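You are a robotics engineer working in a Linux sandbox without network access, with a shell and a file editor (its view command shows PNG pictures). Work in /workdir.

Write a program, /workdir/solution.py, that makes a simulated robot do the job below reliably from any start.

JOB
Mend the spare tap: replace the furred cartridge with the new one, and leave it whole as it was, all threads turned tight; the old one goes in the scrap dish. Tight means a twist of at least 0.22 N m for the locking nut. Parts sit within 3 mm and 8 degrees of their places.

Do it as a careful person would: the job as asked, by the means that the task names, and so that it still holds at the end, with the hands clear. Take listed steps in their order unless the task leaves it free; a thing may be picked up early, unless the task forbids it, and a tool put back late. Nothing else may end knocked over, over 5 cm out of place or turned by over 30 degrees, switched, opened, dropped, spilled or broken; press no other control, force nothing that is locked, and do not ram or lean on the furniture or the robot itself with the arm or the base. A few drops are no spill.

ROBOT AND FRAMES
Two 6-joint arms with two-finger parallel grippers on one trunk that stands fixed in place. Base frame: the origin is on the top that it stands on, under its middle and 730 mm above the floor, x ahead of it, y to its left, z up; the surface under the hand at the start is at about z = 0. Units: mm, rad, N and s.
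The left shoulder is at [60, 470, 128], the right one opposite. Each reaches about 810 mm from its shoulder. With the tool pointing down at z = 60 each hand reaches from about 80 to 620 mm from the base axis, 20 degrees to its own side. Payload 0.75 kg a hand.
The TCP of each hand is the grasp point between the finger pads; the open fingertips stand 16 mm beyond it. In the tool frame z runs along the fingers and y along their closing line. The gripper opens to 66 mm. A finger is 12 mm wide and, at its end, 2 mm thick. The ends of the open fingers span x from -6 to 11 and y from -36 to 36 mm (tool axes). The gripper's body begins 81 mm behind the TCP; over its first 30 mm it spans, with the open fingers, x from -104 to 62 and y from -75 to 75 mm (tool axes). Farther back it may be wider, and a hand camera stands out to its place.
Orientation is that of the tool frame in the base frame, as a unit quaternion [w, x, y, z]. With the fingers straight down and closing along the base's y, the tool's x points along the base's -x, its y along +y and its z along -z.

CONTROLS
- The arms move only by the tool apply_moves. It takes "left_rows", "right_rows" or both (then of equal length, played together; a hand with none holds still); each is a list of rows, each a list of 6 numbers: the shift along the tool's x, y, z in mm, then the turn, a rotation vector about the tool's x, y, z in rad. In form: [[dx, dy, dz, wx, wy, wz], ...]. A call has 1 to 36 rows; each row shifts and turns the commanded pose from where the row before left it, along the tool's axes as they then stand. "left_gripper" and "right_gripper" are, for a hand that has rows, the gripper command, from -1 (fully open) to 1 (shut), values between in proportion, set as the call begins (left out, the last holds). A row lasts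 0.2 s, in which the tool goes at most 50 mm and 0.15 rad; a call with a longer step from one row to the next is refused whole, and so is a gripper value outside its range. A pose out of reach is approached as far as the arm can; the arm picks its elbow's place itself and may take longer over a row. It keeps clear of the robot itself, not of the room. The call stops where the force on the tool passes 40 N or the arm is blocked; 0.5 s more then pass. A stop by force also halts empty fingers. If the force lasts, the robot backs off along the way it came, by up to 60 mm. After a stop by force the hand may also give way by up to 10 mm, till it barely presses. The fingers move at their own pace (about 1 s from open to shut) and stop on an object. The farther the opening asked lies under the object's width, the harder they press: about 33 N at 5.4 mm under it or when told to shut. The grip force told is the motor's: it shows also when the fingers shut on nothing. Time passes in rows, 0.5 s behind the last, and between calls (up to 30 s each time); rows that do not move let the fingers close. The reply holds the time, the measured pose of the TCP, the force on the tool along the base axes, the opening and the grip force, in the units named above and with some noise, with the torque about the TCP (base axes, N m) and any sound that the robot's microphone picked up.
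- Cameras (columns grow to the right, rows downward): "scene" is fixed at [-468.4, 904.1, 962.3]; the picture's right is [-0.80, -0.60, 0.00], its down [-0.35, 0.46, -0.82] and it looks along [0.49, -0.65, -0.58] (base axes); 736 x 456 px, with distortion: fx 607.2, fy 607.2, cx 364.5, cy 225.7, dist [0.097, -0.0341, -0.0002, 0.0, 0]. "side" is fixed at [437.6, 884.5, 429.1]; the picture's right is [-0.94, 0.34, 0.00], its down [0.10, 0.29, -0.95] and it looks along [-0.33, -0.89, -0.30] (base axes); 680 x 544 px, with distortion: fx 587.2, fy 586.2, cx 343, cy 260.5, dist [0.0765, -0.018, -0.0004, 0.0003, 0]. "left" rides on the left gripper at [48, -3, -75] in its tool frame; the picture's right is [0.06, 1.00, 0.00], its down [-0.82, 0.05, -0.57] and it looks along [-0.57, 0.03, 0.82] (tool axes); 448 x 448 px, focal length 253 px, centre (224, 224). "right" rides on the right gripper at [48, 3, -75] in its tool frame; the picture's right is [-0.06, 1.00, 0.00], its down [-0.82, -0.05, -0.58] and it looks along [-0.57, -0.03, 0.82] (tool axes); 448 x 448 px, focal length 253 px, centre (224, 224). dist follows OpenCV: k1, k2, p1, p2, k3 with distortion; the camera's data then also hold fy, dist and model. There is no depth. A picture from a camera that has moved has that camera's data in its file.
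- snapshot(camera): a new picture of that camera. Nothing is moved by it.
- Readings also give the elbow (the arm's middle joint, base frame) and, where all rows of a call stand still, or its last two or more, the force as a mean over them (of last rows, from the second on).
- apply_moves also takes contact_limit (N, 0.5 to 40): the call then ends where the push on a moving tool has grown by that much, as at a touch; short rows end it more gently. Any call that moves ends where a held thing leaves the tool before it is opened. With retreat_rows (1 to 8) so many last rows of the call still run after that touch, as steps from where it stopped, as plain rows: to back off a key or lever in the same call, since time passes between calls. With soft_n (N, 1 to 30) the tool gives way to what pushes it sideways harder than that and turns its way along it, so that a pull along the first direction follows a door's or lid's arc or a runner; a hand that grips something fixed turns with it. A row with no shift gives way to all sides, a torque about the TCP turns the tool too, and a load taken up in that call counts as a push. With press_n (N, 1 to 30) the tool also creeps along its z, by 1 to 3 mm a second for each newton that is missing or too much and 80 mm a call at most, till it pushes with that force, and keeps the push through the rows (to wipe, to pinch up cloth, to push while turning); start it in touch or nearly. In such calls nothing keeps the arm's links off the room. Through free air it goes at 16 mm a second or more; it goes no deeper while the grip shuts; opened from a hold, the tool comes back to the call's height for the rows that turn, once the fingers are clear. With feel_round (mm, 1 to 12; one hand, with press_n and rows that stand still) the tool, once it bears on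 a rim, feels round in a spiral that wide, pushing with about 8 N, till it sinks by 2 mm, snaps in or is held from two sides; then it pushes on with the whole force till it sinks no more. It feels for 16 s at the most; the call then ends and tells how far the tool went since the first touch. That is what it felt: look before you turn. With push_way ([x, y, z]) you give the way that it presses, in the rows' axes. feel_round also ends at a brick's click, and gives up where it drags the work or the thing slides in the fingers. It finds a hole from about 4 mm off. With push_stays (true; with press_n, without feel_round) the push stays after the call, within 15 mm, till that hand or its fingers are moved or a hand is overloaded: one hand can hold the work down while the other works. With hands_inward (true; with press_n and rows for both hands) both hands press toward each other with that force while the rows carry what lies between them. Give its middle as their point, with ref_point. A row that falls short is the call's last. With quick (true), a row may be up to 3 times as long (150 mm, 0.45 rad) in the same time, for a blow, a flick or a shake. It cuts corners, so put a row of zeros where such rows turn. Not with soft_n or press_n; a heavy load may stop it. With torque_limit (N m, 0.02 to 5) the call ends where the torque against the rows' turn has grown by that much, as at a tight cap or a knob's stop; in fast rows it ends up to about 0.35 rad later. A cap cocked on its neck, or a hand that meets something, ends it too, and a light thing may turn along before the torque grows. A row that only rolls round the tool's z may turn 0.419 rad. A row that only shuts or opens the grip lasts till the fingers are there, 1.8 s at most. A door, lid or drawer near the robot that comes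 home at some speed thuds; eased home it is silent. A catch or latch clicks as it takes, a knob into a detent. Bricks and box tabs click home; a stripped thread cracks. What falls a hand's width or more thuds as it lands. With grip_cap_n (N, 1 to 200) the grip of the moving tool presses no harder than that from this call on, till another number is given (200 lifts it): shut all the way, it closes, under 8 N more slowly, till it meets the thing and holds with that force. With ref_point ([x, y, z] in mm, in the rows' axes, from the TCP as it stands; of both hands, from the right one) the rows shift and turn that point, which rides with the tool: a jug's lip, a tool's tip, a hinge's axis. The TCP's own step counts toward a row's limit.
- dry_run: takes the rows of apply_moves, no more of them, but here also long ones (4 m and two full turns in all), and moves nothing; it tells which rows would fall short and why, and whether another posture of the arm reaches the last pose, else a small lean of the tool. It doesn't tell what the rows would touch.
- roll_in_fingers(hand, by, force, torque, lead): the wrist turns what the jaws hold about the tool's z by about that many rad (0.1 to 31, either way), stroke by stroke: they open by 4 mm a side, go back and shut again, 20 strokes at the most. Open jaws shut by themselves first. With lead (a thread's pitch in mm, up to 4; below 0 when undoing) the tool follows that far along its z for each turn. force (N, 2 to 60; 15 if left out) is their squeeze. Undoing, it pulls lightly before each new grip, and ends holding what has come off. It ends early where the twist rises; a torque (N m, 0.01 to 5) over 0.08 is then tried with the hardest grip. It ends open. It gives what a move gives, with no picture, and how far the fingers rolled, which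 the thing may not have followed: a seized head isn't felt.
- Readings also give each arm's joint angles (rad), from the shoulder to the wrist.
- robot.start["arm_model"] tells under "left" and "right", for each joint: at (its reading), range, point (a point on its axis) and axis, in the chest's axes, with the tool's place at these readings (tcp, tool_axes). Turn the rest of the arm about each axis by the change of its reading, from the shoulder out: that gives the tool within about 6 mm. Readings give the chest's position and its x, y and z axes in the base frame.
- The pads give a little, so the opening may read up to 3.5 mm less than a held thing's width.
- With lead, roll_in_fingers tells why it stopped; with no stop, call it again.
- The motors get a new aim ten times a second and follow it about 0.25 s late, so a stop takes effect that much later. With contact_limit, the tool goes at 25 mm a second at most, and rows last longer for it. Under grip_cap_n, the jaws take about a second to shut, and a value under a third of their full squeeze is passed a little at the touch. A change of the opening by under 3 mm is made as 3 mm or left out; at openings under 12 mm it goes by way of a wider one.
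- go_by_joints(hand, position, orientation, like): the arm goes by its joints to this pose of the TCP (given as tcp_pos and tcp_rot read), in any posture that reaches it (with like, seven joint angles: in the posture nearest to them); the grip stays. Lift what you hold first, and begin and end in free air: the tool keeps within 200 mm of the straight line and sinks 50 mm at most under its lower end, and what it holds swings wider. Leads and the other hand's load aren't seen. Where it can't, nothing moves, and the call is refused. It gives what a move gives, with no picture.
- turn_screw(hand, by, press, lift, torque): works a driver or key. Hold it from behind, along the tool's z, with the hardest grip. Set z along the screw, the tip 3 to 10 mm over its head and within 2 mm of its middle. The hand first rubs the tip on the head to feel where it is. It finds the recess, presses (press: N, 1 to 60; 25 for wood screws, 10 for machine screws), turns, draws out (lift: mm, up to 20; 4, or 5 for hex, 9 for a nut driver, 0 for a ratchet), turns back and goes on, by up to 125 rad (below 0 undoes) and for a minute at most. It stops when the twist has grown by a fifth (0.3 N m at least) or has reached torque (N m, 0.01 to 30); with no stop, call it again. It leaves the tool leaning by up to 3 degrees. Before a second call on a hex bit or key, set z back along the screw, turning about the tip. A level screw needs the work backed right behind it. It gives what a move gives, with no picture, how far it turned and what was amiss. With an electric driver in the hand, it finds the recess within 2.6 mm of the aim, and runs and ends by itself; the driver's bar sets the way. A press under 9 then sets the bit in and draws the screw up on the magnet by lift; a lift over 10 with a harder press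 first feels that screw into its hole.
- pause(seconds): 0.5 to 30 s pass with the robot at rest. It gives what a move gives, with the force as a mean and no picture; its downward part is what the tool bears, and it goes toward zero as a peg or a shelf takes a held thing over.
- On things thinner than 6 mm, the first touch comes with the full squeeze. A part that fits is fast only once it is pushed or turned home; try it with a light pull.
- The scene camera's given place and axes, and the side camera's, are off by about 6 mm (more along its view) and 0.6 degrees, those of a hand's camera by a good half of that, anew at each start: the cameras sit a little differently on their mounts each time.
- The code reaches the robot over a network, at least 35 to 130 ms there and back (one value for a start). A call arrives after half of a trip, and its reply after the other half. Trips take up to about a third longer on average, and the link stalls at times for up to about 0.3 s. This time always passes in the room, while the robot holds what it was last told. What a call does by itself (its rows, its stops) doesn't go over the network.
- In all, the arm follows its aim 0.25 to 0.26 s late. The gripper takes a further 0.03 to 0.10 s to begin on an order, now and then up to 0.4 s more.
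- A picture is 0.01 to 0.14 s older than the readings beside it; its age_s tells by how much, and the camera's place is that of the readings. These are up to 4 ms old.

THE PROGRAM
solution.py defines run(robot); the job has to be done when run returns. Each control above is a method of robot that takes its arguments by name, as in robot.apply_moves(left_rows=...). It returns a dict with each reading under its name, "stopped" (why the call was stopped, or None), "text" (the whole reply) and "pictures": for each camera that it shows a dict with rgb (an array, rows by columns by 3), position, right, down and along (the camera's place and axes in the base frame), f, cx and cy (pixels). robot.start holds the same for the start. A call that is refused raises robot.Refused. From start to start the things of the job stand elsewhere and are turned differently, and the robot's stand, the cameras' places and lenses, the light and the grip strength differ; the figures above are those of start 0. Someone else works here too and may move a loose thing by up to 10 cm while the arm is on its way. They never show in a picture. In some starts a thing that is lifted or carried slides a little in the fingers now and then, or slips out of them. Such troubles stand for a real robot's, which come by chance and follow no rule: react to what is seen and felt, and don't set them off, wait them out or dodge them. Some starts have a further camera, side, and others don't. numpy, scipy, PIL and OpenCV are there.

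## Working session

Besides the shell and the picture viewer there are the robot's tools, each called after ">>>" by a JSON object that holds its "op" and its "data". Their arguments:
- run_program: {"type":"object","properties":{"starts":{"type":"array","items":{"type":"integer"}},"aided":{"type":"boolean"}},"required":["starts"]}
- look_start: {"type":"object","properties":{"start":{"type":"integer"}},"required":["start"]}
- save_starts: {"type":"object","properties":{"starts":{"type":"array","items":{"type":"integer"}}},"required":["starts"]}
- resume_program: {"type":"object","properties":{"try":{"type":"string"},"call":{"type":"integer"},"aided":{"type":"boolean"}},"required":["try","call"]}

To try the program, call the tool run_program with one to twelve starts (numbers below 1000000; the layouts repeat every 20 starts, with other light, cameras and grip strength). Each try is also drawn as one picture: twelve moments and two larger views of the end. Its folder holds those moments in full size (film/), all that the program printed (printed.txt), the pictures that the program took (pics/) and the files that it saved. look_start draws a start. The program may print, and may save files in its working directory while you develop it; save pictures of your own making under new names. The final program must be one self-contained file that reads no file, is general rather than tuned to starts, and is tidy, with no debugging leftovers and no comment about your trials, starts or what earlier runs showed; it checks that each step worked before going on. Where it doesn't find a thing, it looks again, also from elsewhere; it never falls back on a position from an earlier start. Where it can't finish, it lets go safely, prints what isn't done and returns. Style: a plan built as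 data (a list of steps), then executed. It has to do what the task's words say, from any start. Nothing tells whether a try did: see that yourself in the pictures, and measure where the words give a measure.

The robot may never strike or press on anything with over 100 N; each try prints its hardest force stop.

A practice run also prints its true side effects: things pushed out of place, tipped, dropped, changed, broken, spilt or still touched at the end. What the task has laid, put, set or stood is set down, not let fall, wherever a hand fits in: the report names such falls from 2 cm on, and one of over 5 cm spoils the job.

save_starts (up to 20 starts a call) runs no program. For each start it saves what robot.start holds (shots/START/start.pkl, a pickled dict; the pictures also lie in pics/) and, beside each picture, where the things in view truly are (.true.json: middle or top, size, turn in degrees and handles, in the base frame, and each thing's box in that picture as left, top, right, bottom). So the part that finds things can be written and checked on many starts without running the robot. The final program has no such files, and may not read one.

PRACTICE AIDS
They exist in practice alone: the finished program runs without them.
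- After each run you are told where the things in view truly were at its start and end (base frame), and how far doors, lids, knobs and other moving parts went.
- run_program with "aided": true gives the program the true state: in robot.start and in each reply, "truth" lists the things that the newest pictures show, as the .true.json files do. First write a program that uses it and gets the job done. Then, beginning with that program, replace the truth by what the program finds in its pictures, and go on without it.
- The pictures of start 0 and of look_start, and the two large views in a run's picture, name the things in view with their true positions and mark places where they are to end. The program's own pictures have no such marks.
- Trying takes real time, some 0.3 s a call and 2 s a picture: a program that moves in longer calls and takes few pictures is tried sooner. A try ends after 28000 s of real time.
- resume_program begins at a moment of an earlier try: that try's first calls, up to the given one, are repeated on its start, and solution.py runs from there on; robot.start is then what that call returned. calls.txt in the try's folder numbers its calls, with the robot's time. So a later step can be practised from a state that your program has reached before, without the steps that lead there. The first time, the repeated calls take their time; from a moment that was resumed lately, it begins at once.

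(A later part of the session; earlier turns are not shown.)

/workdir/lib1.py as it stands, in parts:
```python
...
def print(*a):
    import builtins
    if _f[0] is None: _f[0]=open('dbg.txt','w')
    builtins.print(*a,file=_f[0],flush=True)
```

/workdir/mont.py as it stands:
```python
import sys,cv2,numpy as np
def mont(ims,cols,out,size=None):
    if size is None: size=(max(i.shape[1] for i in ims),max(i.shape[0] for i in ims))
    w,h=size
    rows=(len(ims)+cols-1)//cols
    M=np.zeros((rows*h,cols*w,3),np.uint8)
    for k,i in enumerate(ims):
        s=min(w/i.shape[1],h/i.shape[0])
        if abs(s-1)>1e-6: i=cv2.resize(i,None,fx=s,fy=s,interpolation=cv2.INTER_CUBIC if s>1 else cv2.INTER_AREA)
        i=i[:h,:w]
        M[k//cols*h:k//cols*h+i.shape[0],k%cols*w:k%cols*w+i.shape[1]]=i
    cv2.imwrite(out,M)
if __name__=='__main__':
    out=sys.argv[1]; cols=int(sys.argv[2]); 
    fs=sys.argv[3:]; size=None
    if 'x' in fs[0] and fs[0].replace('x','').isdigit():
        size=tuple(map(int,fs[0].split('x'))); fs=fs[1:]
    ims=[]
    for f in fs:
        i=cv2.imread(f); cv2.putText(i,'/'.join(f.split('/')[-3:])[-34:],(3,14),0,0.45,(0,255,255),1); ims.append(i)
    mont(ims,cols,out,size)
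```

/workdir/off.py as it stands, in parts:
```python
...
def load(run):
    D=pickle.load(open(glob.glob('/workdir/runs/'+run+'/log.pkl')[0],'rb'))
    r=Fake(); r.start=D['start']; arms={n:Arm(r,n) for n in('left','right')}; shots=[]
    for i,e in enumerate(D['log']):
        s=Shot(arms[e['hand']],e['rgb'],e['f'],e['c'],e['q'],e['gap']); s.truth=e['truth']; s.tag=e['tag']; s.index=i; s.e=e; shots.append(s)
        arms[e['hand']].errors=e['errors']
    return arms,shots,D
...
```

```bash
cd /workdir && cat src/g_job.py | head -330
```

```text
# ---------------------------------------------------------------- the job

# Calibration views: back and to the left of the tap, height, the wrist's roll, its two leans (degrees).
SURVEY_VIEWS = [(30, 0, 270, 0, 15, 0), (0, 0, 230, 75, 0, 0), (0, 0, 230, 160, 0, 0), (40, 30, 240, 100, -15, -15),
                (0, 0, 230, -75, 0, 0), (0, 0, 230, -160, 0, 0), (40, -30, 240, -100, -15, 15)]
ALL_ROUND = (0, 120, -120, 60, -60, 180)
STROKE = radians(160)
THREAD, STROKE_LEAD = 4.7, 1.33
# Two readings have to pass these twists. They include the wrist's friction, so both lie well over 0.22 N m.
TIGHT, TIGHT_ENOUGH = 0.36, 0.31


class Job(Bench):
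    def __init__(self, robot):
        super().__init__([Arm(robot, name) for name in ("left", "right")])
        self.active = None

    # -- the steps

    def measure(self):
        """Find the tap and the board, and calibrate both arms on them."""
        for x, y, pitch in ((240, 140, 12), (300, 140, 8), (190, 240, 0)):
            shots = {}
            for arm in self.arms:
                arm.errors = np.zeros(15)
                arm.go(np.array([x, y * np.sign(arm.shoulder[1]), 310]), grips([0], -pitch)[0], 25, 40)
                TAG("overview")  #D
                shots[arm] = arm.look()
            tap = find_rectangle(shots.values(), PLATE, WOOD, -1)
            if tap is not None:
                break
        else:
            raise Trouble("the tap is not to be seen")
        self.arms.sort(key=lambda arm: norm(arm.shoulder[:2] - tap[:2]))
        self.survey, self.active = Survey(tap), self.arms[1]
        for arm in self.arms:
            self.engage(arm)
            self.survey.add(shots[arm])
            good = 0
            for view in SURVEY_VIEWS:
                arm.go(*self.survey_pose(arm, *view), within=25, pace=40)
                TAG("survey")  #D
                good += self.survey.add(arm.look())
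            if good < len(SURVEY_VIEWS) - 2 or not self.survey.oriented:
                raise Trouble("the tap is not clear in the pictures")
            if arm is self.arms[0]:
                self.survey.add_board()

    def find_dish(self):
        self.dish = self.seek("dish", DISH, RED, 1, self.dish)

    def find_part(self, name):
        """Look for a part, round where it was and then all over the board, till a close look bears it out."""
        part = self.parts[name]
        feet = self.grounded(placed(self.survey.board, lattice(span(180, 3), span(360, 3), [0])))
        feet = np.vstack([feet, [self.on_axis(part.seat + rise) for rise in range(0, 25, 3)]])
        for shot in self.views(part.foot):
            foot = Sight(shot).find(part, feet)
            if foot is not None:
                if self.inspect(part, foot):
                    return
                feet = feet[norm(feet - foot, axis=1) > 10]
        raise Trouble(f"the {name} is not to be seen")

    def bring(self, name, goal):
        """Bring a part to the "board", the "dish" or the "tap"; one that is on the tap is fitted anew."""
        part = self.parts[name]
        if part.where == "lost":
            self.find_part(name)
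        if part.where == goal != "tap":
            return
        if part.where == "tap":
            part.foot, part.R = self.on_axis(part.foot[2]), rot_z(self.survey.tap[2])
        for _ in range(3):
            arm, grip, stop, foot, yaw = self.route(part, goal)
            dbg("ROUTE", part.name, part.where, "->", stop, arm.name, np.degrees([heading(-grip[:, 0]), np.arccos(-grip[2, 2])]), foot, np.degrees(yaw))  #D
            self.pick(arm, part, grip)
            if stop == "tap":
                self.mount(arm, part)
            elif stop == "dish":
                self.find_dish()
                self.set_down(arm, part, stop, *self.end_pose([(arm, grip)], part, stop)[1:])
            else:
                self.set_down(arm, part, stop, foot, yaw)
            if stop == goal:
                return
        raise Trouble(f"the {name} does not get there")

    def stand_clear(self):
        for arm in self.arms:
            self.rest(arm)

    def recover(self):
        """Free the hand after a failed step. What it still holds is put on the board, to be looked at anew."""
        arm = self.active
        if arm is None:
            return
        part = arm.held
        arm.bear(0)
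        if part is not None:
            arm.shut()
            part.foot = at_height(arm.p, BOARD_TOP)
        if part is None or arm.gap < 5:
            arm.held = None
            arm.open_to(arm.gap + 19)
        self.rise(arm, pace=6)
        try:
            if arm.held is not None:
                self.set_down(arm, part, "board", *self.end_pose([(arm, arm.grasp[1].T)], part, "board")[1:])
        finally:
            if part is not None:
                part.where = "lost"

    # -- moving about

    @staticmethod
    def home(arm, z):
        return at_height(arm.shoulder, z) + [250, -80 * np.sign(arm.shoulder[1]), 0]

    def rest(self, arm):
        """Bring a hand up and in front of its own shoulder."""
        p = self.home(arm, 300)
        arm.go(p, down(0), 25, 40, self.way_to(arm, p, down(0)))
        self.active = None if self.active is arm else self.active

    def engage(self, arm):
        """Make this the only hand over the board."""
        if self.active not in (None, arm):
            self.rest(self.active)
        self.active = arm

    def way_to(self, arm, p, R):
        """The corners of the way up, across and down to a pose."""
        if self.survey is None or norm((p - arm.p)[:2]) < 12 and norm(logm(R @ arm.R.T)) < 0.3:
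            return []
        z = self.travel_height(arm.p, p, arm.hang)
        return [(at_height(at, z), turned) for at, turned in ((arm.p, arm.R), (p, R)) if at[2] < z - 4]

    def travel(self, arm, p, R, within):
        self.engage(arm)
        arm.go(p, R, within, via=self.way_to(arm, p, R))

    def rise(self, arm, pace):
        z = self.travel_height(arm.p, arm.p, arm.hang)
        if arm.p[2] < z:
            arm.go(at_height(arm.p, z), arm.R, 5, pace)

    # -- looking

    def survey_pose(self, arm, back, left, z, roll, pitch, lean):
        """A calibration pose, drawn back toward the shoulder as far as the arm needs."""
        outward = unit(self.on_axis(0) - at_height(arm.shoulder, 0))
        aside = np.cross(UP, outward)
        R = expm(radians(pitch) * aside + radians(lean) * outward) @ down(heading(outward) + radians(roll))
        for further in range(0, 300, 15):
            p = self.on_axis(z) - (back + further) * outward + left * aside
            if arm.ease(p, R) > 0:
                return p, R
        raise Trouble("the tap is out of reach")

    def look_at(self, arm, point, R, z):
        """A picture of a point, past whatever the hand holds, with the tool turned as R and at the height z."""
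        seat, turn = arm.mount
        p = point - R @ seat
        rays = [R @ turn @ [aside, -0.4, 1] for aside in ((0,) if arm.held is None else (-0.5, 0.5))]
        places = sorted((p + ray * (z - p[2]) / ray[2] for ray in rays), key=lambda at: norm(at - arm.shoulder))
        for share in np.arange(0, 1, 0.04):
            for p in places:
                p = p + share * (self.home(arm, z) - p)
                if self.room(arm, p, R, self.obstacles(tap=False)) > 0:
                    self.travel(arm, p, R, 6)
                    return arm.look()
        raise Trouble("there is no room to look from")

    def views(self, near):
        """Wide pictures: of the place `near`, or without one those of the survey, and then of all the board."""
        points = list(placed(self.survey.board, [(0, y, BOARD_TOP) for y in (-200, 0, 200)]))
        if near is None:
            yield from (view["shot"] for view in self.survey.views[::-1])
        else:
            points.insert(0, at_height(near, BOARD_TOP))
        for point in points:
            arm = min(self.arms, key=lambda arm: (arm.held is None, norm(arm.shoulder - point)))
            for turn in radians((0, 100, -100)):
                TAG("wide")  #D
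                yield self.look_at(arm, point, down(heading(point - arm.shoulder) + turn), 240)

    def seek(self, name, box, limit, polarity, near):
        """The place of the plate or the dish, once a picture bears out the one before it."""
        shots = []
        for shot in self.views(near):
            shots.append(shot)
            place = find_rectangle(shots, box, limit, polarity)
            if place is not None and near is not None and norm((place - near)[:2]) < 10:
                return place
            near = place
        raise Trouble(f"the {name} is not to be seen")

    def inspect(self, part, foot):
        """Look closely, and from as many sides as its rib takes, whether a part stands there."""
        on_tap = foot[2] > NECK_TOP - 30
        p = foot + (part.height + 30) * UP
        arms = sorted(self.arms, key=lambda arm: norm(arm.shoulder - foot))
        for arm, R in ((arm, R) for lean in (15, 0) for arm in arms for R in grips(ALL_ROUND, lean)):
            R = rot_z(heading(foot - arm.shoulder)) @ R
            if self.room(arm, p, R, self.obstacles(part, tap=not on_tap)) > 0:
                self.travel(arm, p, R, 4)
                arm.open_to(Arm.OPENING)
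                TAG("inspect " + part.name)  #D
                sight = Sight(arm.look())
                pose = sight.pose(part, foot, part.R, (9, 9, 6 * on_tap, 0))
                if pose is None:
                    return False
                if on_tap or not part.ribbed or sight.rib_turn(*pose) is not None:
                    part.foot, part.R = pose if on_tap else (at_height(pose[0], foot[2]), pose[1])
                    part.where = "tap" if on_tap else "dish" if beside(foot, self.dish, DISH) == 0 else "board"
                    return True
        return False

    def sight_tap(self, shot):
        """Place the tap anew by its plate and its top. Tells whether that top is as it should be."""
        plate, sight, stack = self.survey.follow(shot), Sight(shot), self.stack()
        if stack:
            pose = sight.pose(stack[0], self.on_axis(stack[0].foot[2]), rot_z(self.survey.tap[2]), (5, 5, 0, 0))
        else:
            score, *pose = sight.settle(NECK_RINGS, self.on_axis(0), np.eye(3), (5, 5, 0, 0))
            dbg("neck", round(score, 2), pose[0])  #D
            pose = pose if score > CLEAR else None
        dbg("tap", self.survey.tap * [1, 1, 57.3], None if pose is None else pose[0] - self.on_axis(0))  #D
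        if pose is not None:
            self.survey.tap = np.r_[pose[0][:2], self.survey.tap[2]]
        elif not plate:
            self.survey.move_to(self.seek("tap", PLATE, WOOD, -1, self.survey.tap))
            raise Trouble("the tap is not where it was")
        return pose is not None

    def sight_part(self, part, shot):
        """Bring the place of a part that stands under the hand up to date."""
        if part.where == "tap":
            pose = (self.on_axis(0), rot_z(self.survey.tap[2])) if self.sight_tap(shot) else None
        else:
            pose = Sight(shot).pose(part, part.foot, part.R, (9, 9, 0, 0))
        if pose is None:
            part.where = "lost"
            raise Trouble(f"the {part.name} is not where it was")
        part.foot, part.R = at_height(pose[0], part.foot[2]), pose[1]

    def hover(self, arm, part, foot, R):
        """Hold the part over a place, and look how it sits between the fingers."""
        self.travel(arm, *arm.holding(foot, R), 2)
        TAG("held " + part.name)  #D
        shot = arm.look()
        if arm.gap < 5:
            raise Trouble(f"the {part.name} is not in the hand")
        (p, tool), (offset, turn) = arm.pose_at(shot.q), arm.grasp
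        pose = Sight(shot).pose(part, p + tool @ offset - 6 * UP, tool @ turn, (4, 4, 11, radians(9)), p, tool[:, 1])
        if pose is not None:
            arm.grasp = (pose[0] - p) @ tool, tool.T @ pose[1]
            dbg("in hand", tool @ (arm.grasp[0] - offset), np.degrees(logm(pose[1] @ (tool @ turn).T)))  #D

    # -- taking and leaving a part

    def pick(self, arm, part, grip):
        """Look at a part, grip it, free it and lift it."""
        on_tap = part.where == "tap"
        self.engage(arm)
        arm.open_to(part.opening)
        self.travel(arm, part.foot + (part.height + 30) * UP, part.R @ grip, 1.5)
        TAG("above " + part.name)  #D
        self.sight_part(part, arm.look())
        R = part.R @ grip
        arm.go(part.foot + part.hold * UP, R, 0.8, pace=12, via=[(part.foot + (part.height + 24) * UP, R)])
        if on_tap and part.joint == "thread":
            arm.roll(self.stroke(arm, -1))
        self.grip(arm, part)
        if on_tap:
            if part.joint == "thread":
                self.unscrew(arm, part)
                R = down(heading(-arm.R[:, 0]))
            arm.go(self.on_axis(arm.p[2] + 12), R, 4, pace=3)
        arm.held, part.where = part, "hand"
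        arm.grasp = -part.hold * UP @ grip, grip.T
        self.rise(arm, pace=8 if on_tap else 25)

    @staticmethod
    def grip(arm, part):
        arm.shut()
        if not -4.5 < arm.gap - 2 * part.radius < 3:
            part.where = "lost"
            raise Trouble(f"the {part.name} is not between the fingers")

    @staticmethod
    def lower(arm, foot, R):
        """Lower the held part in short steps till it is at `foot` or rests on something."""
        p, tool = arm.holding(foot, R)
        height = max(arm.p[2] - p[2], 0)
        for z in np.linspace(height, 0, int(height / 6.5) + 2)[1:]:
            arm.step(p + z * UP, tool, pace=2, learn=False)
            dbg("lower", round(foot[2] + z), arm.p - p - z * UP, arm.force)  #D
            if arm.p[2] - p[2] - z > 4.5:
                return

    @staticmethod
    def let_go(arm, part):
        """Open the fingers and take them straight up, clear of the part."""
        arm.held = None
        arm.open_to(part.opening)
        arm.go(at_height(arm.p, part.foot[2] + part.height + 30), arm.R, 4, pace=12)

    def set_down(self, arm, part, where, foot, yaw):
        if foot is None:
            raise Trouble(f"there is no place for the {part.name} within reach")
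        self.hover(arm, part, foot + 35 * UP, rot_z(yaw))
        arm.go(*arm.holding(foot + 16 * UP, rot_z(yaw)), 2, pace=15)
        self.lower(arm, foot - 2 * UP, rot_z(yaw))
        part.where, part.foot, part.R = where, foot, rot_z(yaw)
        self.let_go(arm, part)
        TAG("left " + part.name)  #D
        self.sight_part(part, arm.look())

    # -- at the tap

    def mount(self, arm, part):
        """Put the held part on the tap, make it fast, and look whether it sits right."""
        def facing():
            if part.joint == "thread":
                return down(heading(self.on_axis(0) - arm.shoulder) + STROKE) @ arm.grasp[1]
            return rot_z(self.survey.tap[2])

        top = self.tap_top()
```

```bash
cd /workdir && cat src/g_job.py | tail -n +331; cat src/h_plan.py; cat build.py t_full.py
```

```text
        p, tool = arm.holding(self.on_axis(top + 14), facing())
        TAG("tap for " + part.name)  #D
        self.sight_tap(self.look_at(arm, self.on_axis(top), tool, p[2]))
        R = facing()
        self.hover(arm, part, self.on_axis(top + 14), R)
        arm.go(*arm.holding(self.on_axis(part.entry + 4), R), 0.5, pace=5, via=[arm.holding(self.on_axis(top + 8), R)])
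        TAG("entry " + part.name); arm.look()  #D
        arm.heard = ""
        self.insert(arm, part, self.on_axis(part.seat + THREAD * (part.joint == "thread")), R)
        arm.held, part.where, part.foot = None, "tap", self.on_axis(part.seat)
        if part.joint == "thread":
            self.screw(arm, part)
        self.let_go(arm, part)
        if part.joint == "push":
            self.press(arm, part)
        TAG("left " + part.name)  #D
        pose = Sight(arm.look()).pose(part, self.on_axis(part.seat + 4), R, (3, 3, 9, 0))
        dbg("sits", None if pose is None else (pose[0] - part.foot, np.degrees(logm(pose[1] @ R.T)[2]).round(1)))  #D
        if pose is None or pose[0][2] > part.seat + 3.5 or part.handle and norm(logm(pose[1] @ R.T)) > radians(5):
            part.where = "lost"
            raise Trouble(f"the {part.name} does not sit right")

    def insert(self, arm, part, foot, R):
        """Lower the held part to `foot`; where it sticks, stir it under a light push and go on."""
        for size in (0, 1.2, 2.0, 3.0, 2.0, 1.2):
            if size:
                z = arm.p[2] - 2.5
                ring = [arm.holding(foot + size * rot_z(angle)[:, 0], R @ rot_z(radians(3 * size) * np.sin(angle / 2)))
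                        for angle in np.linspace(0, 4 * pi, 17)]
                ring = [(at_height(p, z), tool) for p, tool in ring + [arm.holding(foot, R)]]
                arm.step(*ring[-1], pace=2, via=ring[:-1], learn=False)
                dbg("STIR", size, arm.p - ring[-1][0], arm.force)  #D
            self.lower(arm, foot, R)
            arm.bear(-2.5)
            short = arm.p[2] - arm.holding(foot, R)[0][2]
            dbg("short", round(short, 1))  #D
            if short < 3.5:
                arm.bear(0)
                return
        raise Trouble(f"the {part.name} does not go home")

    def press(self, arm, part):
        """Press on a part with both fingertips till it snaps home."""
        R, top = down(heading(-arm.R[:, 0])), part.seat + part.face[1] + FINGERTIPS
        arm.open_to(2 * part.face[0] - 4)
        arm.go(self.on_axis(top + 6), R, 1.2, pace=8)
        arm.step(self.on_axis(top - 1), R, pace=2, learn=False)
        for give in range(-5, -41, -5):
            if arm.heard.rfind("snap") > arm.heard.rfind("pop") or arm.force[2] > 31:
                break
            arm.bear(give)
        arm.bear(0)
        if "snap" not in arm.heard: dbg("NO SNAP")  #D
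        arm.go(self.on_axis(part.seat + part.height + 30), R, 4, pace=8)
        arm.open_to(part.opening)

    @staticmethod
    def stroke(arm, end):
        """The roll that is left to the counterclockwise (+1) or clockwise (-1) end of the wrist's way."""
        return end * STROKE - arm.q[5] * np.sign(arm.chain.state(arm.q)[2][5, 2])

    def regrip(self, arm, part, end, rise):
        """Let go of the nut, roll the wrist back to one end of its way and grip it `rise` over its seat."""
        arm.open_to(part.opening)
        arm.roll(self.stroke(arm, end))
        p, R = self.on_axis(part.seat + part.hold + np.clip(rise, 0, THREAD)), down(heading(-arm.R[:, 0]))
        if norm((arm.p - p) * [1, 1, 0.7]) > 1.3 or norm(logm(R @ arm.R.T)) > 0.015:
            arm.go(p, R, 1.0)
        self.grip(arm, part)

    def unscrew(self, arm, part):
        """Turn the nut, stroke by stroke, till a light pull lifts it."""
        arm.roll(0.5, pace=0.1)
        for stroke in range(1, 9):
            arm.roll(self.stroke(arm, 1), pace=0.3)
            dbg("stroke", arm.p, arm.gap, arm.twist)  #D
            if stroke * STROKE_LEAD > THREAD:
                p, R = self.on_axis(arm.p[2]), down(heading(-arm.R[:, 0]))
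                arm.step(p + 9 * UP, R, pace=4, learn=False)
                dbg("pull", arm.p[2] - p[2], arm.force)  #D
                if arm.p[2] - p[2] > 5.5:
                    return
                arm.step(p, R, pace=4, learn=False)
            self.regrip(arm, part, -1, stroke * STROKE_LEAD)
        raise Trouble("the nut does not come off")

    def screw(self, arm, part):
        """Turn the nut down, stroke by stroke, and then in small steps till it is tight."""
        for stroke in range(1, 8):
            arm.bear(-1.5)
            stopped = arm.roll(self.stroke(arm, -1), pace=0.25 if stroke < 3 else 0.1, torque_limit=0.15)
            dbg("stroke", arm.p, arm.gap, arm.twist, stopped, np.degrees(arm.q[5]))  #D
            arm.bear(0)
            if stopped:
                break
            self.regrip(arm, part, 1, THREAD - stroke * STROKE_LEAD)
        if not stopped or stroke < 3:
            raise Trouble("the nut does not run down its thread")
        if self.stroke(arm, -1) > -radians(25):
            self.regrip(arm, part, 0, 0)
        twists = [0]
        for _ in range(9):
            arm.roll(-radians(2.5), pace=0.03)
            twists = sorted(twists + [arm.twist])
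            dbg("tighten", arm.twist, arm.p, arm.gap)  #D
            if twists[-2] > TIGHT:
                break
        arm.bear(0)
        if twists[-2] < TIGHT_ENOUGH:
            raise Trouble("the nut does not get tight")


# ---------------------------------------------------------------- the plan

PLAN = [("find the tap and calibrate the arms", Job.measure, ()),
        ("find the scrap dish", Job.find_dish, ()),
        ("find the new cartridge", Job.find_part, ("new cartridge",)),
        ("take the lever off", Job.bring, ("lever", "board")),
        ("take the dome off", Job.bring, ("dome", "board")),
        ("unscrew the locking nut", Job.bring, ("nut", "board")),
        ("put the old cartridge in the scrap dish", Job.bring, ("old cartridge", "dish")),
        ("fit the new cartridge", Job.bring, ("new cartridge", "tap")),
        ("screw the locking nut on tight", Job.bring, ("nut", "tap")),
        ("press the dome on", Job.bring, ("dome", "tap")),
        ("press the lever on", Job.bring, ("lever", "tap")),
        ("take the hands away", Job.stand_clear, ())]
ATTEMPTS = 5


def carry_out(job, text, action, arguments, troubled=False):
    """Try a step till it works, freeing the hand after each trouble. Tells whether it did work."""
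    for _ in range(ATTEMPTS):
        try:
            if troubled:
                job.recover()
            dbg("=====", text, job.arms[0].robot._n - 1)  #D
            action(job, *arguments)
            return True
        except Trouble as trouble:
            print(f"Trying to {text}: {trouble}.")
            log_trouble(job, trouble)  #D
            troubled = True
    return False


def run(robot):
    job = Job(robot)
    JOB.append(job)  #D
    for number, step in enumerate(PLAN):
        if not carry_out(job, *step):
            carry_out(job, *PLAN[-1], troubled=True)
            print("Not done: " + "; ".join(text for text, _, _ in PLAN[number:-1]) + ".")
            return
    print("The tap is mended.")
import sys,glob,re
src=''.join(open(f).read() for f in sorted(glob.glob('/workdir/src/[a-y]_*.py')))
mode=sys.argv[1] if len(sys.argv)>1 else 'dev'
if mode=='final':
    out=''.join(l for l in src.splitlines(True) if not l.rstrip().endswith('#D'))
    open('/workdir/solution.py','w').write(out.rstrip()+'\n')
else:
    head='import sys; sys.path.insert(0,"/workdir")\nfrom dev import *\n'
    open('/workdir/prog.py','w').write(head+src)
    tail=open(sys.argv[2]).read() if len(sys.argv)>2 else ''
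    open('/workdir/solution.py','w').write('import sys; sys.path.insert(0,"/workdir")\nfrom prog import *\nimport prog\n'+tail)
def run(robot):
    try: prog.run(robot)
    except Exception as e:
        dbg('CRASH',traceback.format_exc()); print('CRASH',repr(e))
    finally:
        job=JOB[0]; dump(robot,tap=TAP0[0] if TAP0 else job.survey and job.survey.tap,board=job.survey and job.survey.board)
```

```bash
cd /workdir && cat dev.py off.py show.py show2.py e.sh; ls runs | tail -20; ls runs/022_start48 runs/022_start48/film; df -h /workdir | tail -1
```

```text
import pickle, traceback, numpy as np, cv2
np.set_printoptions(precision=1,suppress=True,linewidth=250)
_f=[None]; LOG=[]; LAST={}; JOB=[]; _tag=['']; T0=[]
NAMES={'lever':"tap lever",'dome':"dome cover",'nut':"locking nut",'old cartridge':"furred cartridge",'new cartridge':"new cartridge"}
def TAG(t): _tag[0]=t
def dbg(*a):
    if _f[0] is None: _f[0]=open('dbg.txt','w')
    print(*a,file=_f[0],flush=True)
def things(T):
    if T is None: return {}
    return {t['name']:t for t in (T if isinstance(T,list) else T['things']) if 'centre' in t}
def log_shot(sh,reply):
    sh.truth=things(reply.get('truth')); LAST.update(sh.truth); sh.index=len(LOG); sh.tag=_tag[0]
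    a=sh.arm
    if not T0 and 'dome cover' in sh.truth: T0.append(np.array(sh.truth['dome cover']['centre'])*[1,1,0])
    LOG.append(dict(tag=sh.tag,hand=a.name,rgb=sh.rgb,q=sh.q,f=sh.f,c=sh.centre,gap=sh.gap,truth=sh.truth,errors=a.errors.copy(),time=a.time,held=getattr(a.held,'name',None),call=a.robot._n-1))
TAP0=[]
def rz(a): return np.array([[np.cos(a),-np.sin(a),0],[np.sin(a),np.cos(a),0],[0,0,1]])
def log_pose(sight,part,score,pose):
    sh=sight.shot; t=sh.truth.get(NAMES[part.name]); msg=''
    if t is not None and T0 and JOB and pose is not None:
        if not TAP0: TAP0.append(JOB[0].survey.tap.copy())
        tap=TAP0[0]; R=rz(np.radians(t['yaw']+90)); c=np.array(t['centre'],float); c[2]=t['foot_top_z'][0]
        if part.name=='lever': c-=R[:,1]*33.5
        if 'cart' in part.name: c+=R[:,0]*.8
        c=rz(tap[2])@(c-T0[0])+[tap[0],tap[1],0]; R=rz(tap[2])@R; M=pose[1]@R.T
        msg=f"err {pose[0]-c} yaw {np.degrees(np.arctan2(M[1,0],M[0,0])):.1f} tilt {np.degrees(np.arccos(min(1,pose[1][2,2]))):.1f}/{t['tilt']}"
    dbg('POSE',sh.index,sh.tag,'|',part.name,'%.2f'%score,None if pose is None else pose[0],msg)
def log_trouble(job,e):
    dbg('TROUBLE',e,[(f.name,f.lineno) for f in traceback.extract_tb(e.__traceback__)][1:],job.arms[0].robot._n-1)
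def dump(robot,**k):
    st={n:v for n,v in robot.start.items() if n!='pictures'}
    pickle.dump(dict(start=st,log=LOG,steps=STEPS,**k),open('log.pkl','wb'))
STEPS=[]
def log_step(a,postures,aims,way,learn):
    STEPS.append(dict(hand=a.name,t=a.time,q0=postures[0],goal=postures[-1],aim=aims[-1],way=way.copy(),q=a.q.copy(),lag=a.lag.copy(),learn=learn,n=len(aims),held=getattr(a.held,'name',None),bias=a.bias.copy(),prev=postures[-2]))
import sys; sys.path.insert(0,'/workdir')
import dev; dev._f[0]=open('/tmp/dbg.txt','w')
from prog import *
import prog, glob, time
from mont import mont
class Fake: pass
def load(run):
    D=pickle.load(open(glob.glob('/workdir/runs/'+run+'/log.pkl')[0],'rb'))
    r=Fake(); r.start=D['start']; arms={n:Arm(r,n) for n in('left','right')}; shots=[]
    for i,e in enumerate(D['log']):
        s=Shot(arms[e['hand']],e['rgb'],e['f'],e['c'],e['q'],e['gap']); s.truth=e['truth']; s.tag=e['tag']; s.index=i; s.e=e; shots.append(s)
        arms[e['hand']].errors=e['errors']
    return arms,shots,D
def resurvey(arms,shots):
    for a in arms.values(): a.errors=np.zeros(15)
    ov=[s for s in shots if s.tag=='overview']
    tap=find_rectangle(ov,PLATE,-1); board=find_rectangle(ov,BOARD,1); S=Survey(tap,board)
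    for a in sorted(arms.values(),key=lambda a:norm(a.shoulder[:2]-tap[:2])):
        for s in shots:
            if s.arm is a and s.tag in('overview','survey'): S.add(s)
    return S
def free_cam(S,v):
    c0=v['shot'].camera()
    def cam(x): return Camera(c0.p+x[:3],expm(x[3:])@c0.R,c0.f,c0.centre)
    def m(x):
        c=cam(x); r=[edge_misses(c,S.tap,S.board,v['edges'])]; w=[np.full(len(r[0]),.1)]
        if v['dots'] is not None: r.append((c.project(placed(S.tap,LEVER_DOTS+LEVER_SEAT*UP))-v['dots']).ravel()); w.append(np.full(4,1.))
        return np.concatenate(r),np.concatenate(w)
    x=np.zeros(6)
    for sc in(2,.7,.3): x=robust_fit(m,x,np.zeros(6),np.array([5,5,5,.03,.03,.03]),sc)
    return x,cam(x),m(x)[0]
import sys,pickle,cv2,numpy as np
from mont import mont
run=sys.argv[1]; D=pickle.load(open(run+'/log.pkl','rb'))['log']
idx=eval(sys.argv[2]) if len(sys.argv)>2 else range(len(D))
cols=int(sys.argv[3]) if len(sys.argv)>3 else 4
crop=eval(sys.argv[4]) if len(sys.argv)>4 else (0,448,0,320)
sc=float(sys.argv[5]) if len(sys.argv)>5 else 1
ims=[]
for i in idx:
    e=D[i]; im=e['rgb'][crop[2]:crop[3],crop[0]:crop[1],::-1].copy()
    im=cv2.resize(im,None,fx=sc,fy=sc,interpolation=cv2.INTER_CUBIC)
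    cv2.putText(im,f"{i%len(D)} {e['tag']}",(3,14),0,0.5,(0,255,255),1); ims.append(im)
mont(ims,cols,'v/a.png')
import sys,pickle,cv2,glob,re,numpy as np
from mont import mont
# show2.py 'runglob' 'tag regex' cols crop scale [max]
cols=int(sys.argv[3]); crop=eval(sys.argv[4]); sc=float(sys.argv[5]); ims=[]
for run in sorted(glob.glob('runs/'+sys.argv[1])):
    try: D=pickle.load(open(run+'/log.pkl','rb'))['log']
    except Exception: continue
    for i,e in enumerate(D):
        if re.search(sys.argv[2],e['tag']):
            im=cv2.resize(e['rgb'][crop[2]:crop[3],crop[0]:crop[1],::-1].copy(),None,fx=sc,fy=sc,interpolation=cv2.INTER_CUBIC)
            cv2.putText(im,f"{run[5:].replace('_start','/')} {i} {e['tag']}",(3,14),0,0.45,(0,255,255),1); ims.append(im)
mont(ims[:int(sys.argv[6]) if len(sys.argv)>6 else 99],cols,'v/a.png')
#!/bin/bash
for d in runs/$1*; do echo "## $d"; grep -Ev "${2:-^[lr] t|^survey|^rect}" $d/dbg.txt | cut -c1-${3:-170}; done
020_start25
020_start27
020_start29
020_start31
020_start33
020_start39
021_start22
021_start29
022_start40
022_start41
022_start42
022_start43
022_start44
022_start45
022_start46
022_start47
022_start48
022_start49
022_start50
022_start51
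runs/022_start48:
calls.txt
dbg.txt
film
film.png
log.pkl
pics
printed.txt
solution.py

runs/022_start48/film:
00_0s.png
01_24s.png
02_55s.png
03_78s.png
04_101s.png
05_129s.png
06_158s.png
07_201s.png
08_243s.png
09_290s.png
10_374s.png
11_436s.png
/dev/vda        252G  3.4G   78G   5% /
```

```bash
cd /workdir && for s in 48; do cat runs/022_start$s/printed.txt; grep -n -A22 "take the lever off" runs/022_start$s/dbg.txt | cut -c1-220 | head -50; done
```

```text
Trying to take the lever off: stopped in row 6 (left hand): the held thing left the tool; the commanded pose is now the measured one.
Trying to take the lever off: the lever is not to be seen.
Trying to take the lever off: the lever is not to be seen.
Trying to take the lever off: the lever is not to be seen.
Trying to take the lever off: the lever is not to be seen.
Not done: take the lever off; take the dome off; unscrew the locking nut; put the old cartridge in the scrap dish; fit the new cartridge; screw the locking nut on tight; press the dome on; press the lever on.
49:===== take the lever off 39
50-ease 0.40473796907914245
51-ROUTE lever tap -> board left [-90.   0.] [238.3 157.7  15. ] -1.3445618548213574
52-r t 95.0 n 1 to [ 310. -390.  300.] e [-1.6  1.4  2.9] [-0.9 -0.7 -0.4] F [-3.3 -1.3 -3. ] gap 66.0
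53-l t 102.2 n 2 to [125.5  40.1 215. ] e [-0.1  0.8  1.1] [-0.1  0.3  0.3] F [-0.1 -3.9  0. ] gap 61.0
54-follow 99 91 [-0.1 -0.1  0. ]
55-POSE 17 above lever | lever 1.00 [126.4  39.5 160.4] err [ 0.9 -1.1 -0.6] yaw 0.4 tilt 0.0/0
56-tap [125.5  40.   -1.3] [  1.   -0.5 160.4]
57-l t 110.8 n 5 to [126.4  39.5 180.5] e [-0.6  0.1  0.3] [0.1 0.1 0. ] F [  1.7 -10.9   3.1] gap 61.0
58-shut 40.0 p [126.   40.1 180.2] F [-0.3  3.4 -0.6]
59-   heard pop 114.5
60-l t 114.5 n 1 to [126.4  39.5 192.2] e [-0.4 -0.2  0.6] [-0.1 -0.   0.1] F [ 0.3 -0.1 -2.4] gap 40.0
61-l t 116.2 n 1 to [126.9  39.7 206.5] e [-0.2 -0.1  1.4] [-0.   0.1  0.1] F [-0.9  4.2 -5.4] gap 40.0
62-   heard thud 118.4
63-STOP stopped in row 6 (left hand): the held thing left the tool; the commanded pose is now the measured one 118.4
64-TROUBLE stopped in row 6 (left hand): the held thing left the tool; the commanded pose is now the measured one [('bring', 1047), ('set_down', 1276), ('hover', 1213), ('travel', 1104), ('go', 343), ('step', 329), ('pla
65-bear 0 at [217.8 136.5 208.3] F [ 1.4 -3.4  0.7] gap 0.0
66-shut 0.0 p [217.8 136.4 208.3] F [ 1.5 -3.4  1.3]
67:===== take the lever off 56
68-l t 124.3 n 1 to [206.8 156.4 240. ] e [ 0.1  1.2 -2.1] [ 0.6 -0.3 -0.1] F [ 2.5 -2.1  0.7] gap 19.0
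69-find 18 lever 0.25 [154.2  79.6  28. ]
70-l t 128.6 n 1 to [200.  122.2 240. ] e [0.4 0.2 0.9] [-0.2 -0.2 -0.1] F [ 2.5 -6.5  3. ] gap 19.0
71-find 19 lever 0.24 [153.9  86.4  28. ]
72-l t 135.7 n 1 to [239.4 143.7 240. ] e [ 2.6 -0.7  0.7] [ 0.1 -0.1 -0. ] F [ 0.9 -1.  -0.9] gap 19.0
73-find 20 lever 0.16 [ 47.2 326.7   0. ]
74-l t 142.2 n 1 to [310. 390. 300.] e [ 2.6 -0.9  0.7] [1.  0.  0.1] F [-1.4  0.3 -0.7] gap 19.0
75-r t 145.9 n 1 to [ 162.2 -171.8  240. ] e [3.7 0.3 0.6] [ 0.   0.7 -0.7] F [-2.8 -5.7 -4.7] gap 66.0
76-find 21 lever 0.23 [130.6  19.9  28. ]
77-r t 150.4 n 1 to [ 193.3 -156.   240. ] e [ 1.5  0.1 -0.9] [ 0.   0.2 -0. ] F [-1.7 -5.  -2.8] gap 66.0
78-find 22 lever 0.24 [153.9  82.7  28. ]
79-r t 157.5 n 1 to [ 152.  -138.4  240. ] e [-0.5 -1.1 -1.7] [-0.3  0.4 -0. ] F [-0.8 -2.9 -0.9] gap 66.0
80-find 23 lever 0.25 [155.6 -94.6  15. ]
81-r t 161.9 n 1 to [ 310. -390.  300.] e [-1.9 -0.1  0.6] [-0.8 -0.4 -0.3] F [-7.9 -2.6 -8.2] gap 66.0
82-l t 165.9 n 1 to [168.4  70.7 240. ] e [2.8 3.2 3.3] [-0.5  0.1  0.2] F [-0.9  1.9 -2.3] gap 19.0
83-find 24 lever 0.19 [155.2  80.9  28. ]
84-l t 170.2 n 1 to [155.8  38.2 240. ] e [-0.9 -0.1 -0.3] [-0.   0.2 -0. ] F [-0.4  4.5 -2.7] gap 19.0
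85-find 25 lever 0.35 [132.4  57.8  28. ]
86-l t 177.4 n 1 to [198.3  52.6 240. ] e [0.9 0.6 1.2] [0.  0.2 0.1] F [-0.4  1.8 -4.1] gap 19.0
87-find 26 lever 0.27 [153.2  81.5  28. ]
88-l t 182.6 n 1 to [270.3 356.  240. ] e [-0.1 -0.5 -3.2] [0.9 0.3 0.1] F [ 2.4 -2.6  6.4] gap 19.0
89-find 27 lever 0.12 [206.  383.4   0. ]
--
96:===== take the lever off 84
97-l t 201.3 n 1 to [206.8 156.4 240. ] e [ 2.  -0.9  0.9] [-0.2  0.4 -0.1] F [-0.3  0.4 -1. ] gap 38.0
98-find 30 lever 0.19 [ 86.9 113.   28. ]
99-l t 205.7 n 1 to [200.  122.2 240. ] e [-1.4  0.1 -0.3] [-0.2  0.5  0.2] F [ 3.1 -5.3  4.6] gap 38.0
100-find 31 lever 0.23 [155.  86.  28.]
101-l t 212.8 n 1 to [239.4 143.7 240. ] e [-0.3  0.4  0.1] [0.1 0.2 0.1] F [ 1.  -3.3  2.2] gap 38.0
102-find 32 lever 0.21 [164.8  89.9  28. ]
103-l t 219.4 n 1 to [310. 390. 300.] e [-1.6 -1.6  0.2] [ 0.9 -0.1  0.1] F [-2.7  1.3 -5.7] gap 38.0
```

```bash
cd /workdir && python3 show.py runs/022_start48 '[17,18,19,24,25,26]' 3 '(0,448,0,448)' 1; python3 - <<'E'
import pickle
D=pickle.load(open('/workdir/runs/022_start48/log.pkl','rb'))['log']
for i in (17,24): print(i,{k:v for k,v in D[i]['truth'].items() if 'lever' in k})
print(D[17]['truth'].keys())
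E
```

```text
17 {'tap lever': {'name': 'tap lever', 'centre': [145.0, 79.0, 173.0], 'size': [109.0, 42.0, 24.0], 'yaw': -90.0, 'tilt': 0, 'foot_top_z': [161.0, 185.0]}}
24 {'tap lever': {'name': 'tap lever', 'centre': [191.0, 59.0, 41.0], 'size': [109.0, 42.0, 24.0], 'yaw': 124.0, 'tilt': 180, 'foot_top_z': [29.0, 53.0]}}
dict_keys(['new cartridge', 'dome cover', 'tap lever', 'tap body', 'tap board', 'scrap dish', 'spare tap leaflet'])
```

View /workdir/v/a.png

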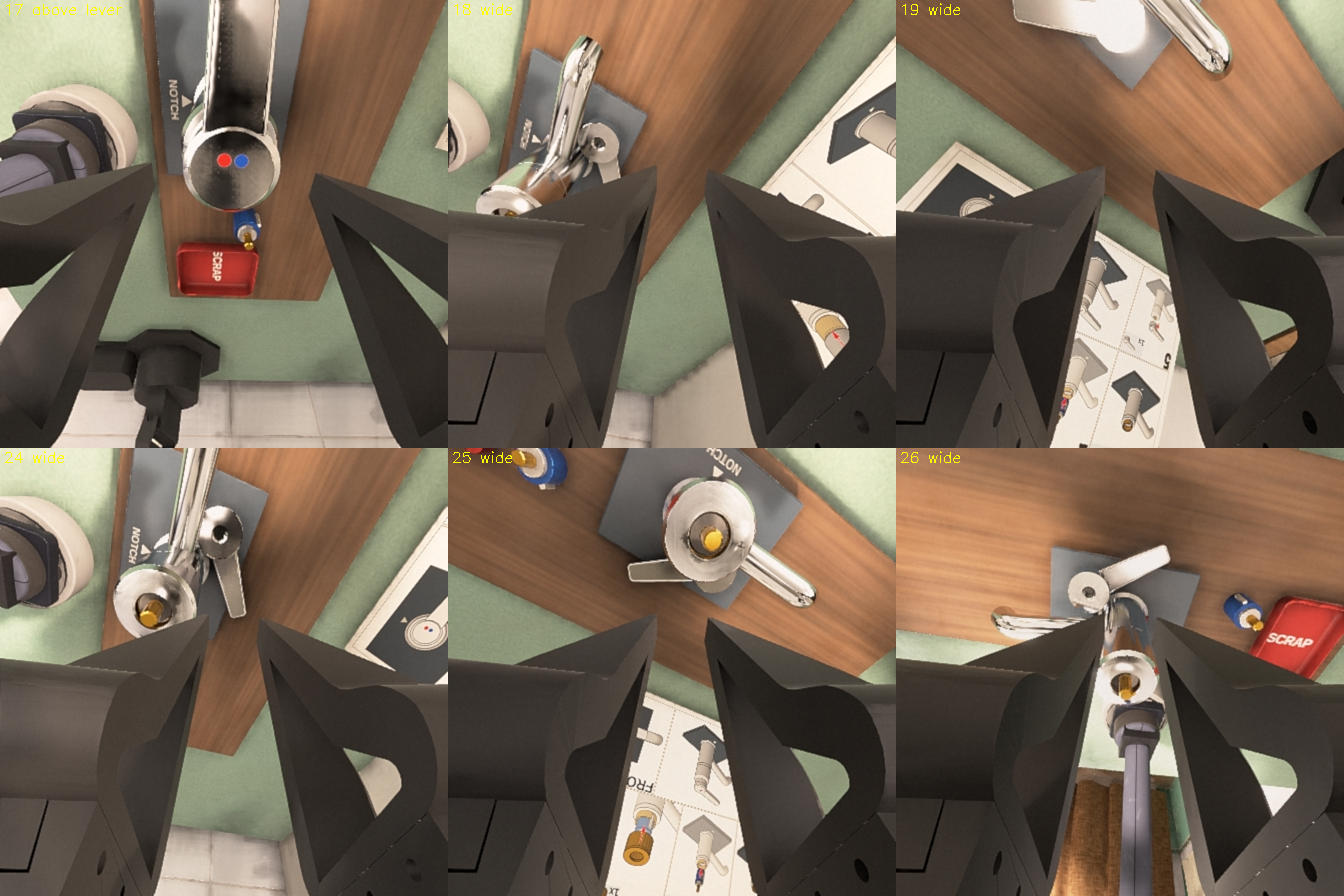

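```bash
cd /workdir && for s in 47 50; do echo "#### $s"; grep -n -B14 -A8 "^TROUBLE" runs/022_start$s/dbg.txt | cut -c1-260; done
```

```text
#### 47
146-r t 299.1 n 2 to [133.7 -78.2 107. ] e [0.2 0.2 1.6] [ 0.2 -0.1 -0.1] F [1.8 8.  1.3] gap 49.4
147-rib -60 17.0 75
148-POSE 30 above new cartridge | new cartridge 0.60 [133.7 -78.3  15. ] err [-0.4  0.4  0. ] yaw -121.8 tilt 0.0/0
149-r t 305.8 n 4 to [133.7 -78.3  56. ] e [-0.1 -0.4  0.5] [-0.1  0.1  0.2] F [2.3 5.1 0.9] gap 49.4
150-shut 31.7 p [133.4 -77.8  55.6] F [-0.6  1.9  0.4]
151-r t 309.9 n 1 to [133.4 -77.8 186. ] e [1.3 1.2 2.6] [ 0.3 -0.2 -0.1] F [ 0.2  0.1 -1.6] gap 31.7
152-r t 314.9 n 1 to [220.9 -14.1 186. ] e [ 1.4 -0.3  0.1] [ 0.2 -0.2 -0.1] F [ 1.5  1.3 -0.8] gap 31.7
153-follow 68 56 [ 0.9  0.5 -0.1]
154-neck 0.5 [191.1  39.7   0. ]
155-tap [192.1  40.6  -1.3] [-1.  -0.9  0. ]
156-r t 317.1 n 1 to [191.1  39.7 186. ] e [0.3 1.  0.9] [0.1 0.1 0.2] F [ -1.7 -12.3  -5.7] gap 31.7
157-rib 60 83.0 159
158-POSE 32 held new cartridge | new cartridge 0.34 [189.2  40.2 145.9] err [-1.2  1.6  0.9] yaw -31.5 tilt 1.2/0
159-in hand [-1.7  1.3  1.5] [-0.4 -1.1 89.9]
160:TROUBLE a pose is out of reach [('bring', 1042), ('mount', 1299), ('go', 343), ('step', 323), ('path', 302)] 146
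161-bear 0 at [190.8  38.9 185.6] F [-0.4 -3.8 -3.1] gap 31.7
162-shut 31.7 p [190.8  38.8 185.7] F [ 0.1 -3.  -1.9]
163-r t 326.6 n 2 to [299.5 -44.9  89.4] e [-0.5 -0.5  0.9] [-0.2 -0.2  0.1] F [3.2 5.9 0.3] gap 31.7
164-rib 72 9.0 28
165-POSE 33 held new cartridge | new cartridge 0.38 [300.4 -41.9  49.2] err [0.6 1.  2.2] yaw -32.3 tilt 0.3/2
166-in hand [-0.2  0.  -0. ] [0. 0. 0.]
167-r t 329.0 n 1 to [299.7 -44.9  70.4] e [-0.3 -0.2  0.4] [-0.2 -0.2 -0.1] F [4.5 8.  2.2] gap 31.7
168-lower 25 [-0.4  0.1 -1.7] [ 0.8  1.5 -0.3]
#### 50
261-POSE 46 above lever | lever 1.00 [ 305.1 -241.4   13.4] err [-1.4 -0.9 -1.6] yaw 0.8 tilt 0.0/0
262-r t 556.4 n 2 to [ 305.1 -241.4   34.5] e [-0.1 -0.7  0.2] [-0.2  0.  -0.2] F [ 1.5  1.2 -1.7] gap 60.4
263-shut 39.9 p [ 305.  -240.8   34.5] F [-0.2 -0.2 -0.5]
264-r t 560.3 n 1 to [ 305.  -240.8  148.5] e [-0.2  0.7  1.4] [-0.1 -0.2 -0.1] F [ 1.5  0.9 -1.8] gap 39.9
265-r t 564.1 n 1 to [241.9 -78.1 206.5] e [ 1.   2.  -0.5] [0.3 0.5 0.3] F [ 0.4 -1.7 -3.2] gap 39.9
266-follow 11 9 [ 0.3 -0.6 -0.1]
267-POSE 47 tap for lever | dome 0.24 [191.  -53.7 119. ] err [-0.9 -0.4  0. ] yaw 0.0 tilt 0.0/0
268-tap [191.3 -53.1   0.7] None
269-r t 570.2 n 1 to [ 316.5 -125.3  240. ] e [-1.5 -2.2  0.9] [ 0.  -0.1  0.2] F [ 7.5 10.5  6.2] gap 39.9
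270-rectangle (np.float32(0.70393264), array([399., 451.,   0.]))
271-r t 575.1 n 1 to [ 186.6 -198.   240. ] e [-1.8  4.  -2.2] [-0.8  0.5  0.1] F [-0.1  0.  -2.6] gap 39.9
272-rectangle (np.float32(0.8687211), array([194.8, -56. ,  -0. ]))
273-r t 582.8 n 1 to [  98.4 -163.9  240. ] e [0.5 1.1 2.2] [ 0.5  0.3 -0.2] F [1.7 9.  5.5] gap 39.9
274-rectangle (np.float32(1.1722971), array([192., -56.,   0.]))
275:TROUBLE the tap is not where it was [('bring', 1042), ('mount', 1296), ('sight_tap', 1197)] 265
276-bear 0 at [  98.3 -165.1  237.8] F [ 1.3  2.  -1.8] gap 39.9
277-shut 39.9 p [  98.3 -165.1  237.8] F [ 0.9  2.  -1.9]
278-r t 592.0 n 2 to [ 304.2 -231.3   69.5] e [ 0.4 -1.2 -0.3] [-0.2 -0.1 -0.1] F [ 3.9  3.2 -1.7] gap 39.9
279-POSE 51 held lever | lever 1.00 [ 304.  -230.4   49.4] err [-1.3 -0.9 -0.6] yaw 0.5 tilt 0.2/1
280-in hand [-0.1 -0.1 -1.1] [ 0.  -0.   0.1]
281-r t 594.2 n 1 to [ 304.3 -231.1   51.6] e [ 1.2  0.7 -0.6] [-0.2 -0.1 -0. ] F [-3.4 -4.  -4.1] gap 39.9
282-lower 25 [-0.3  0.5  0.3] [-0.4 -0.9 -2.4]
283-lower 19 [-0.7  0.3 -0.4] [-1.1  0.1 -1.6]
```

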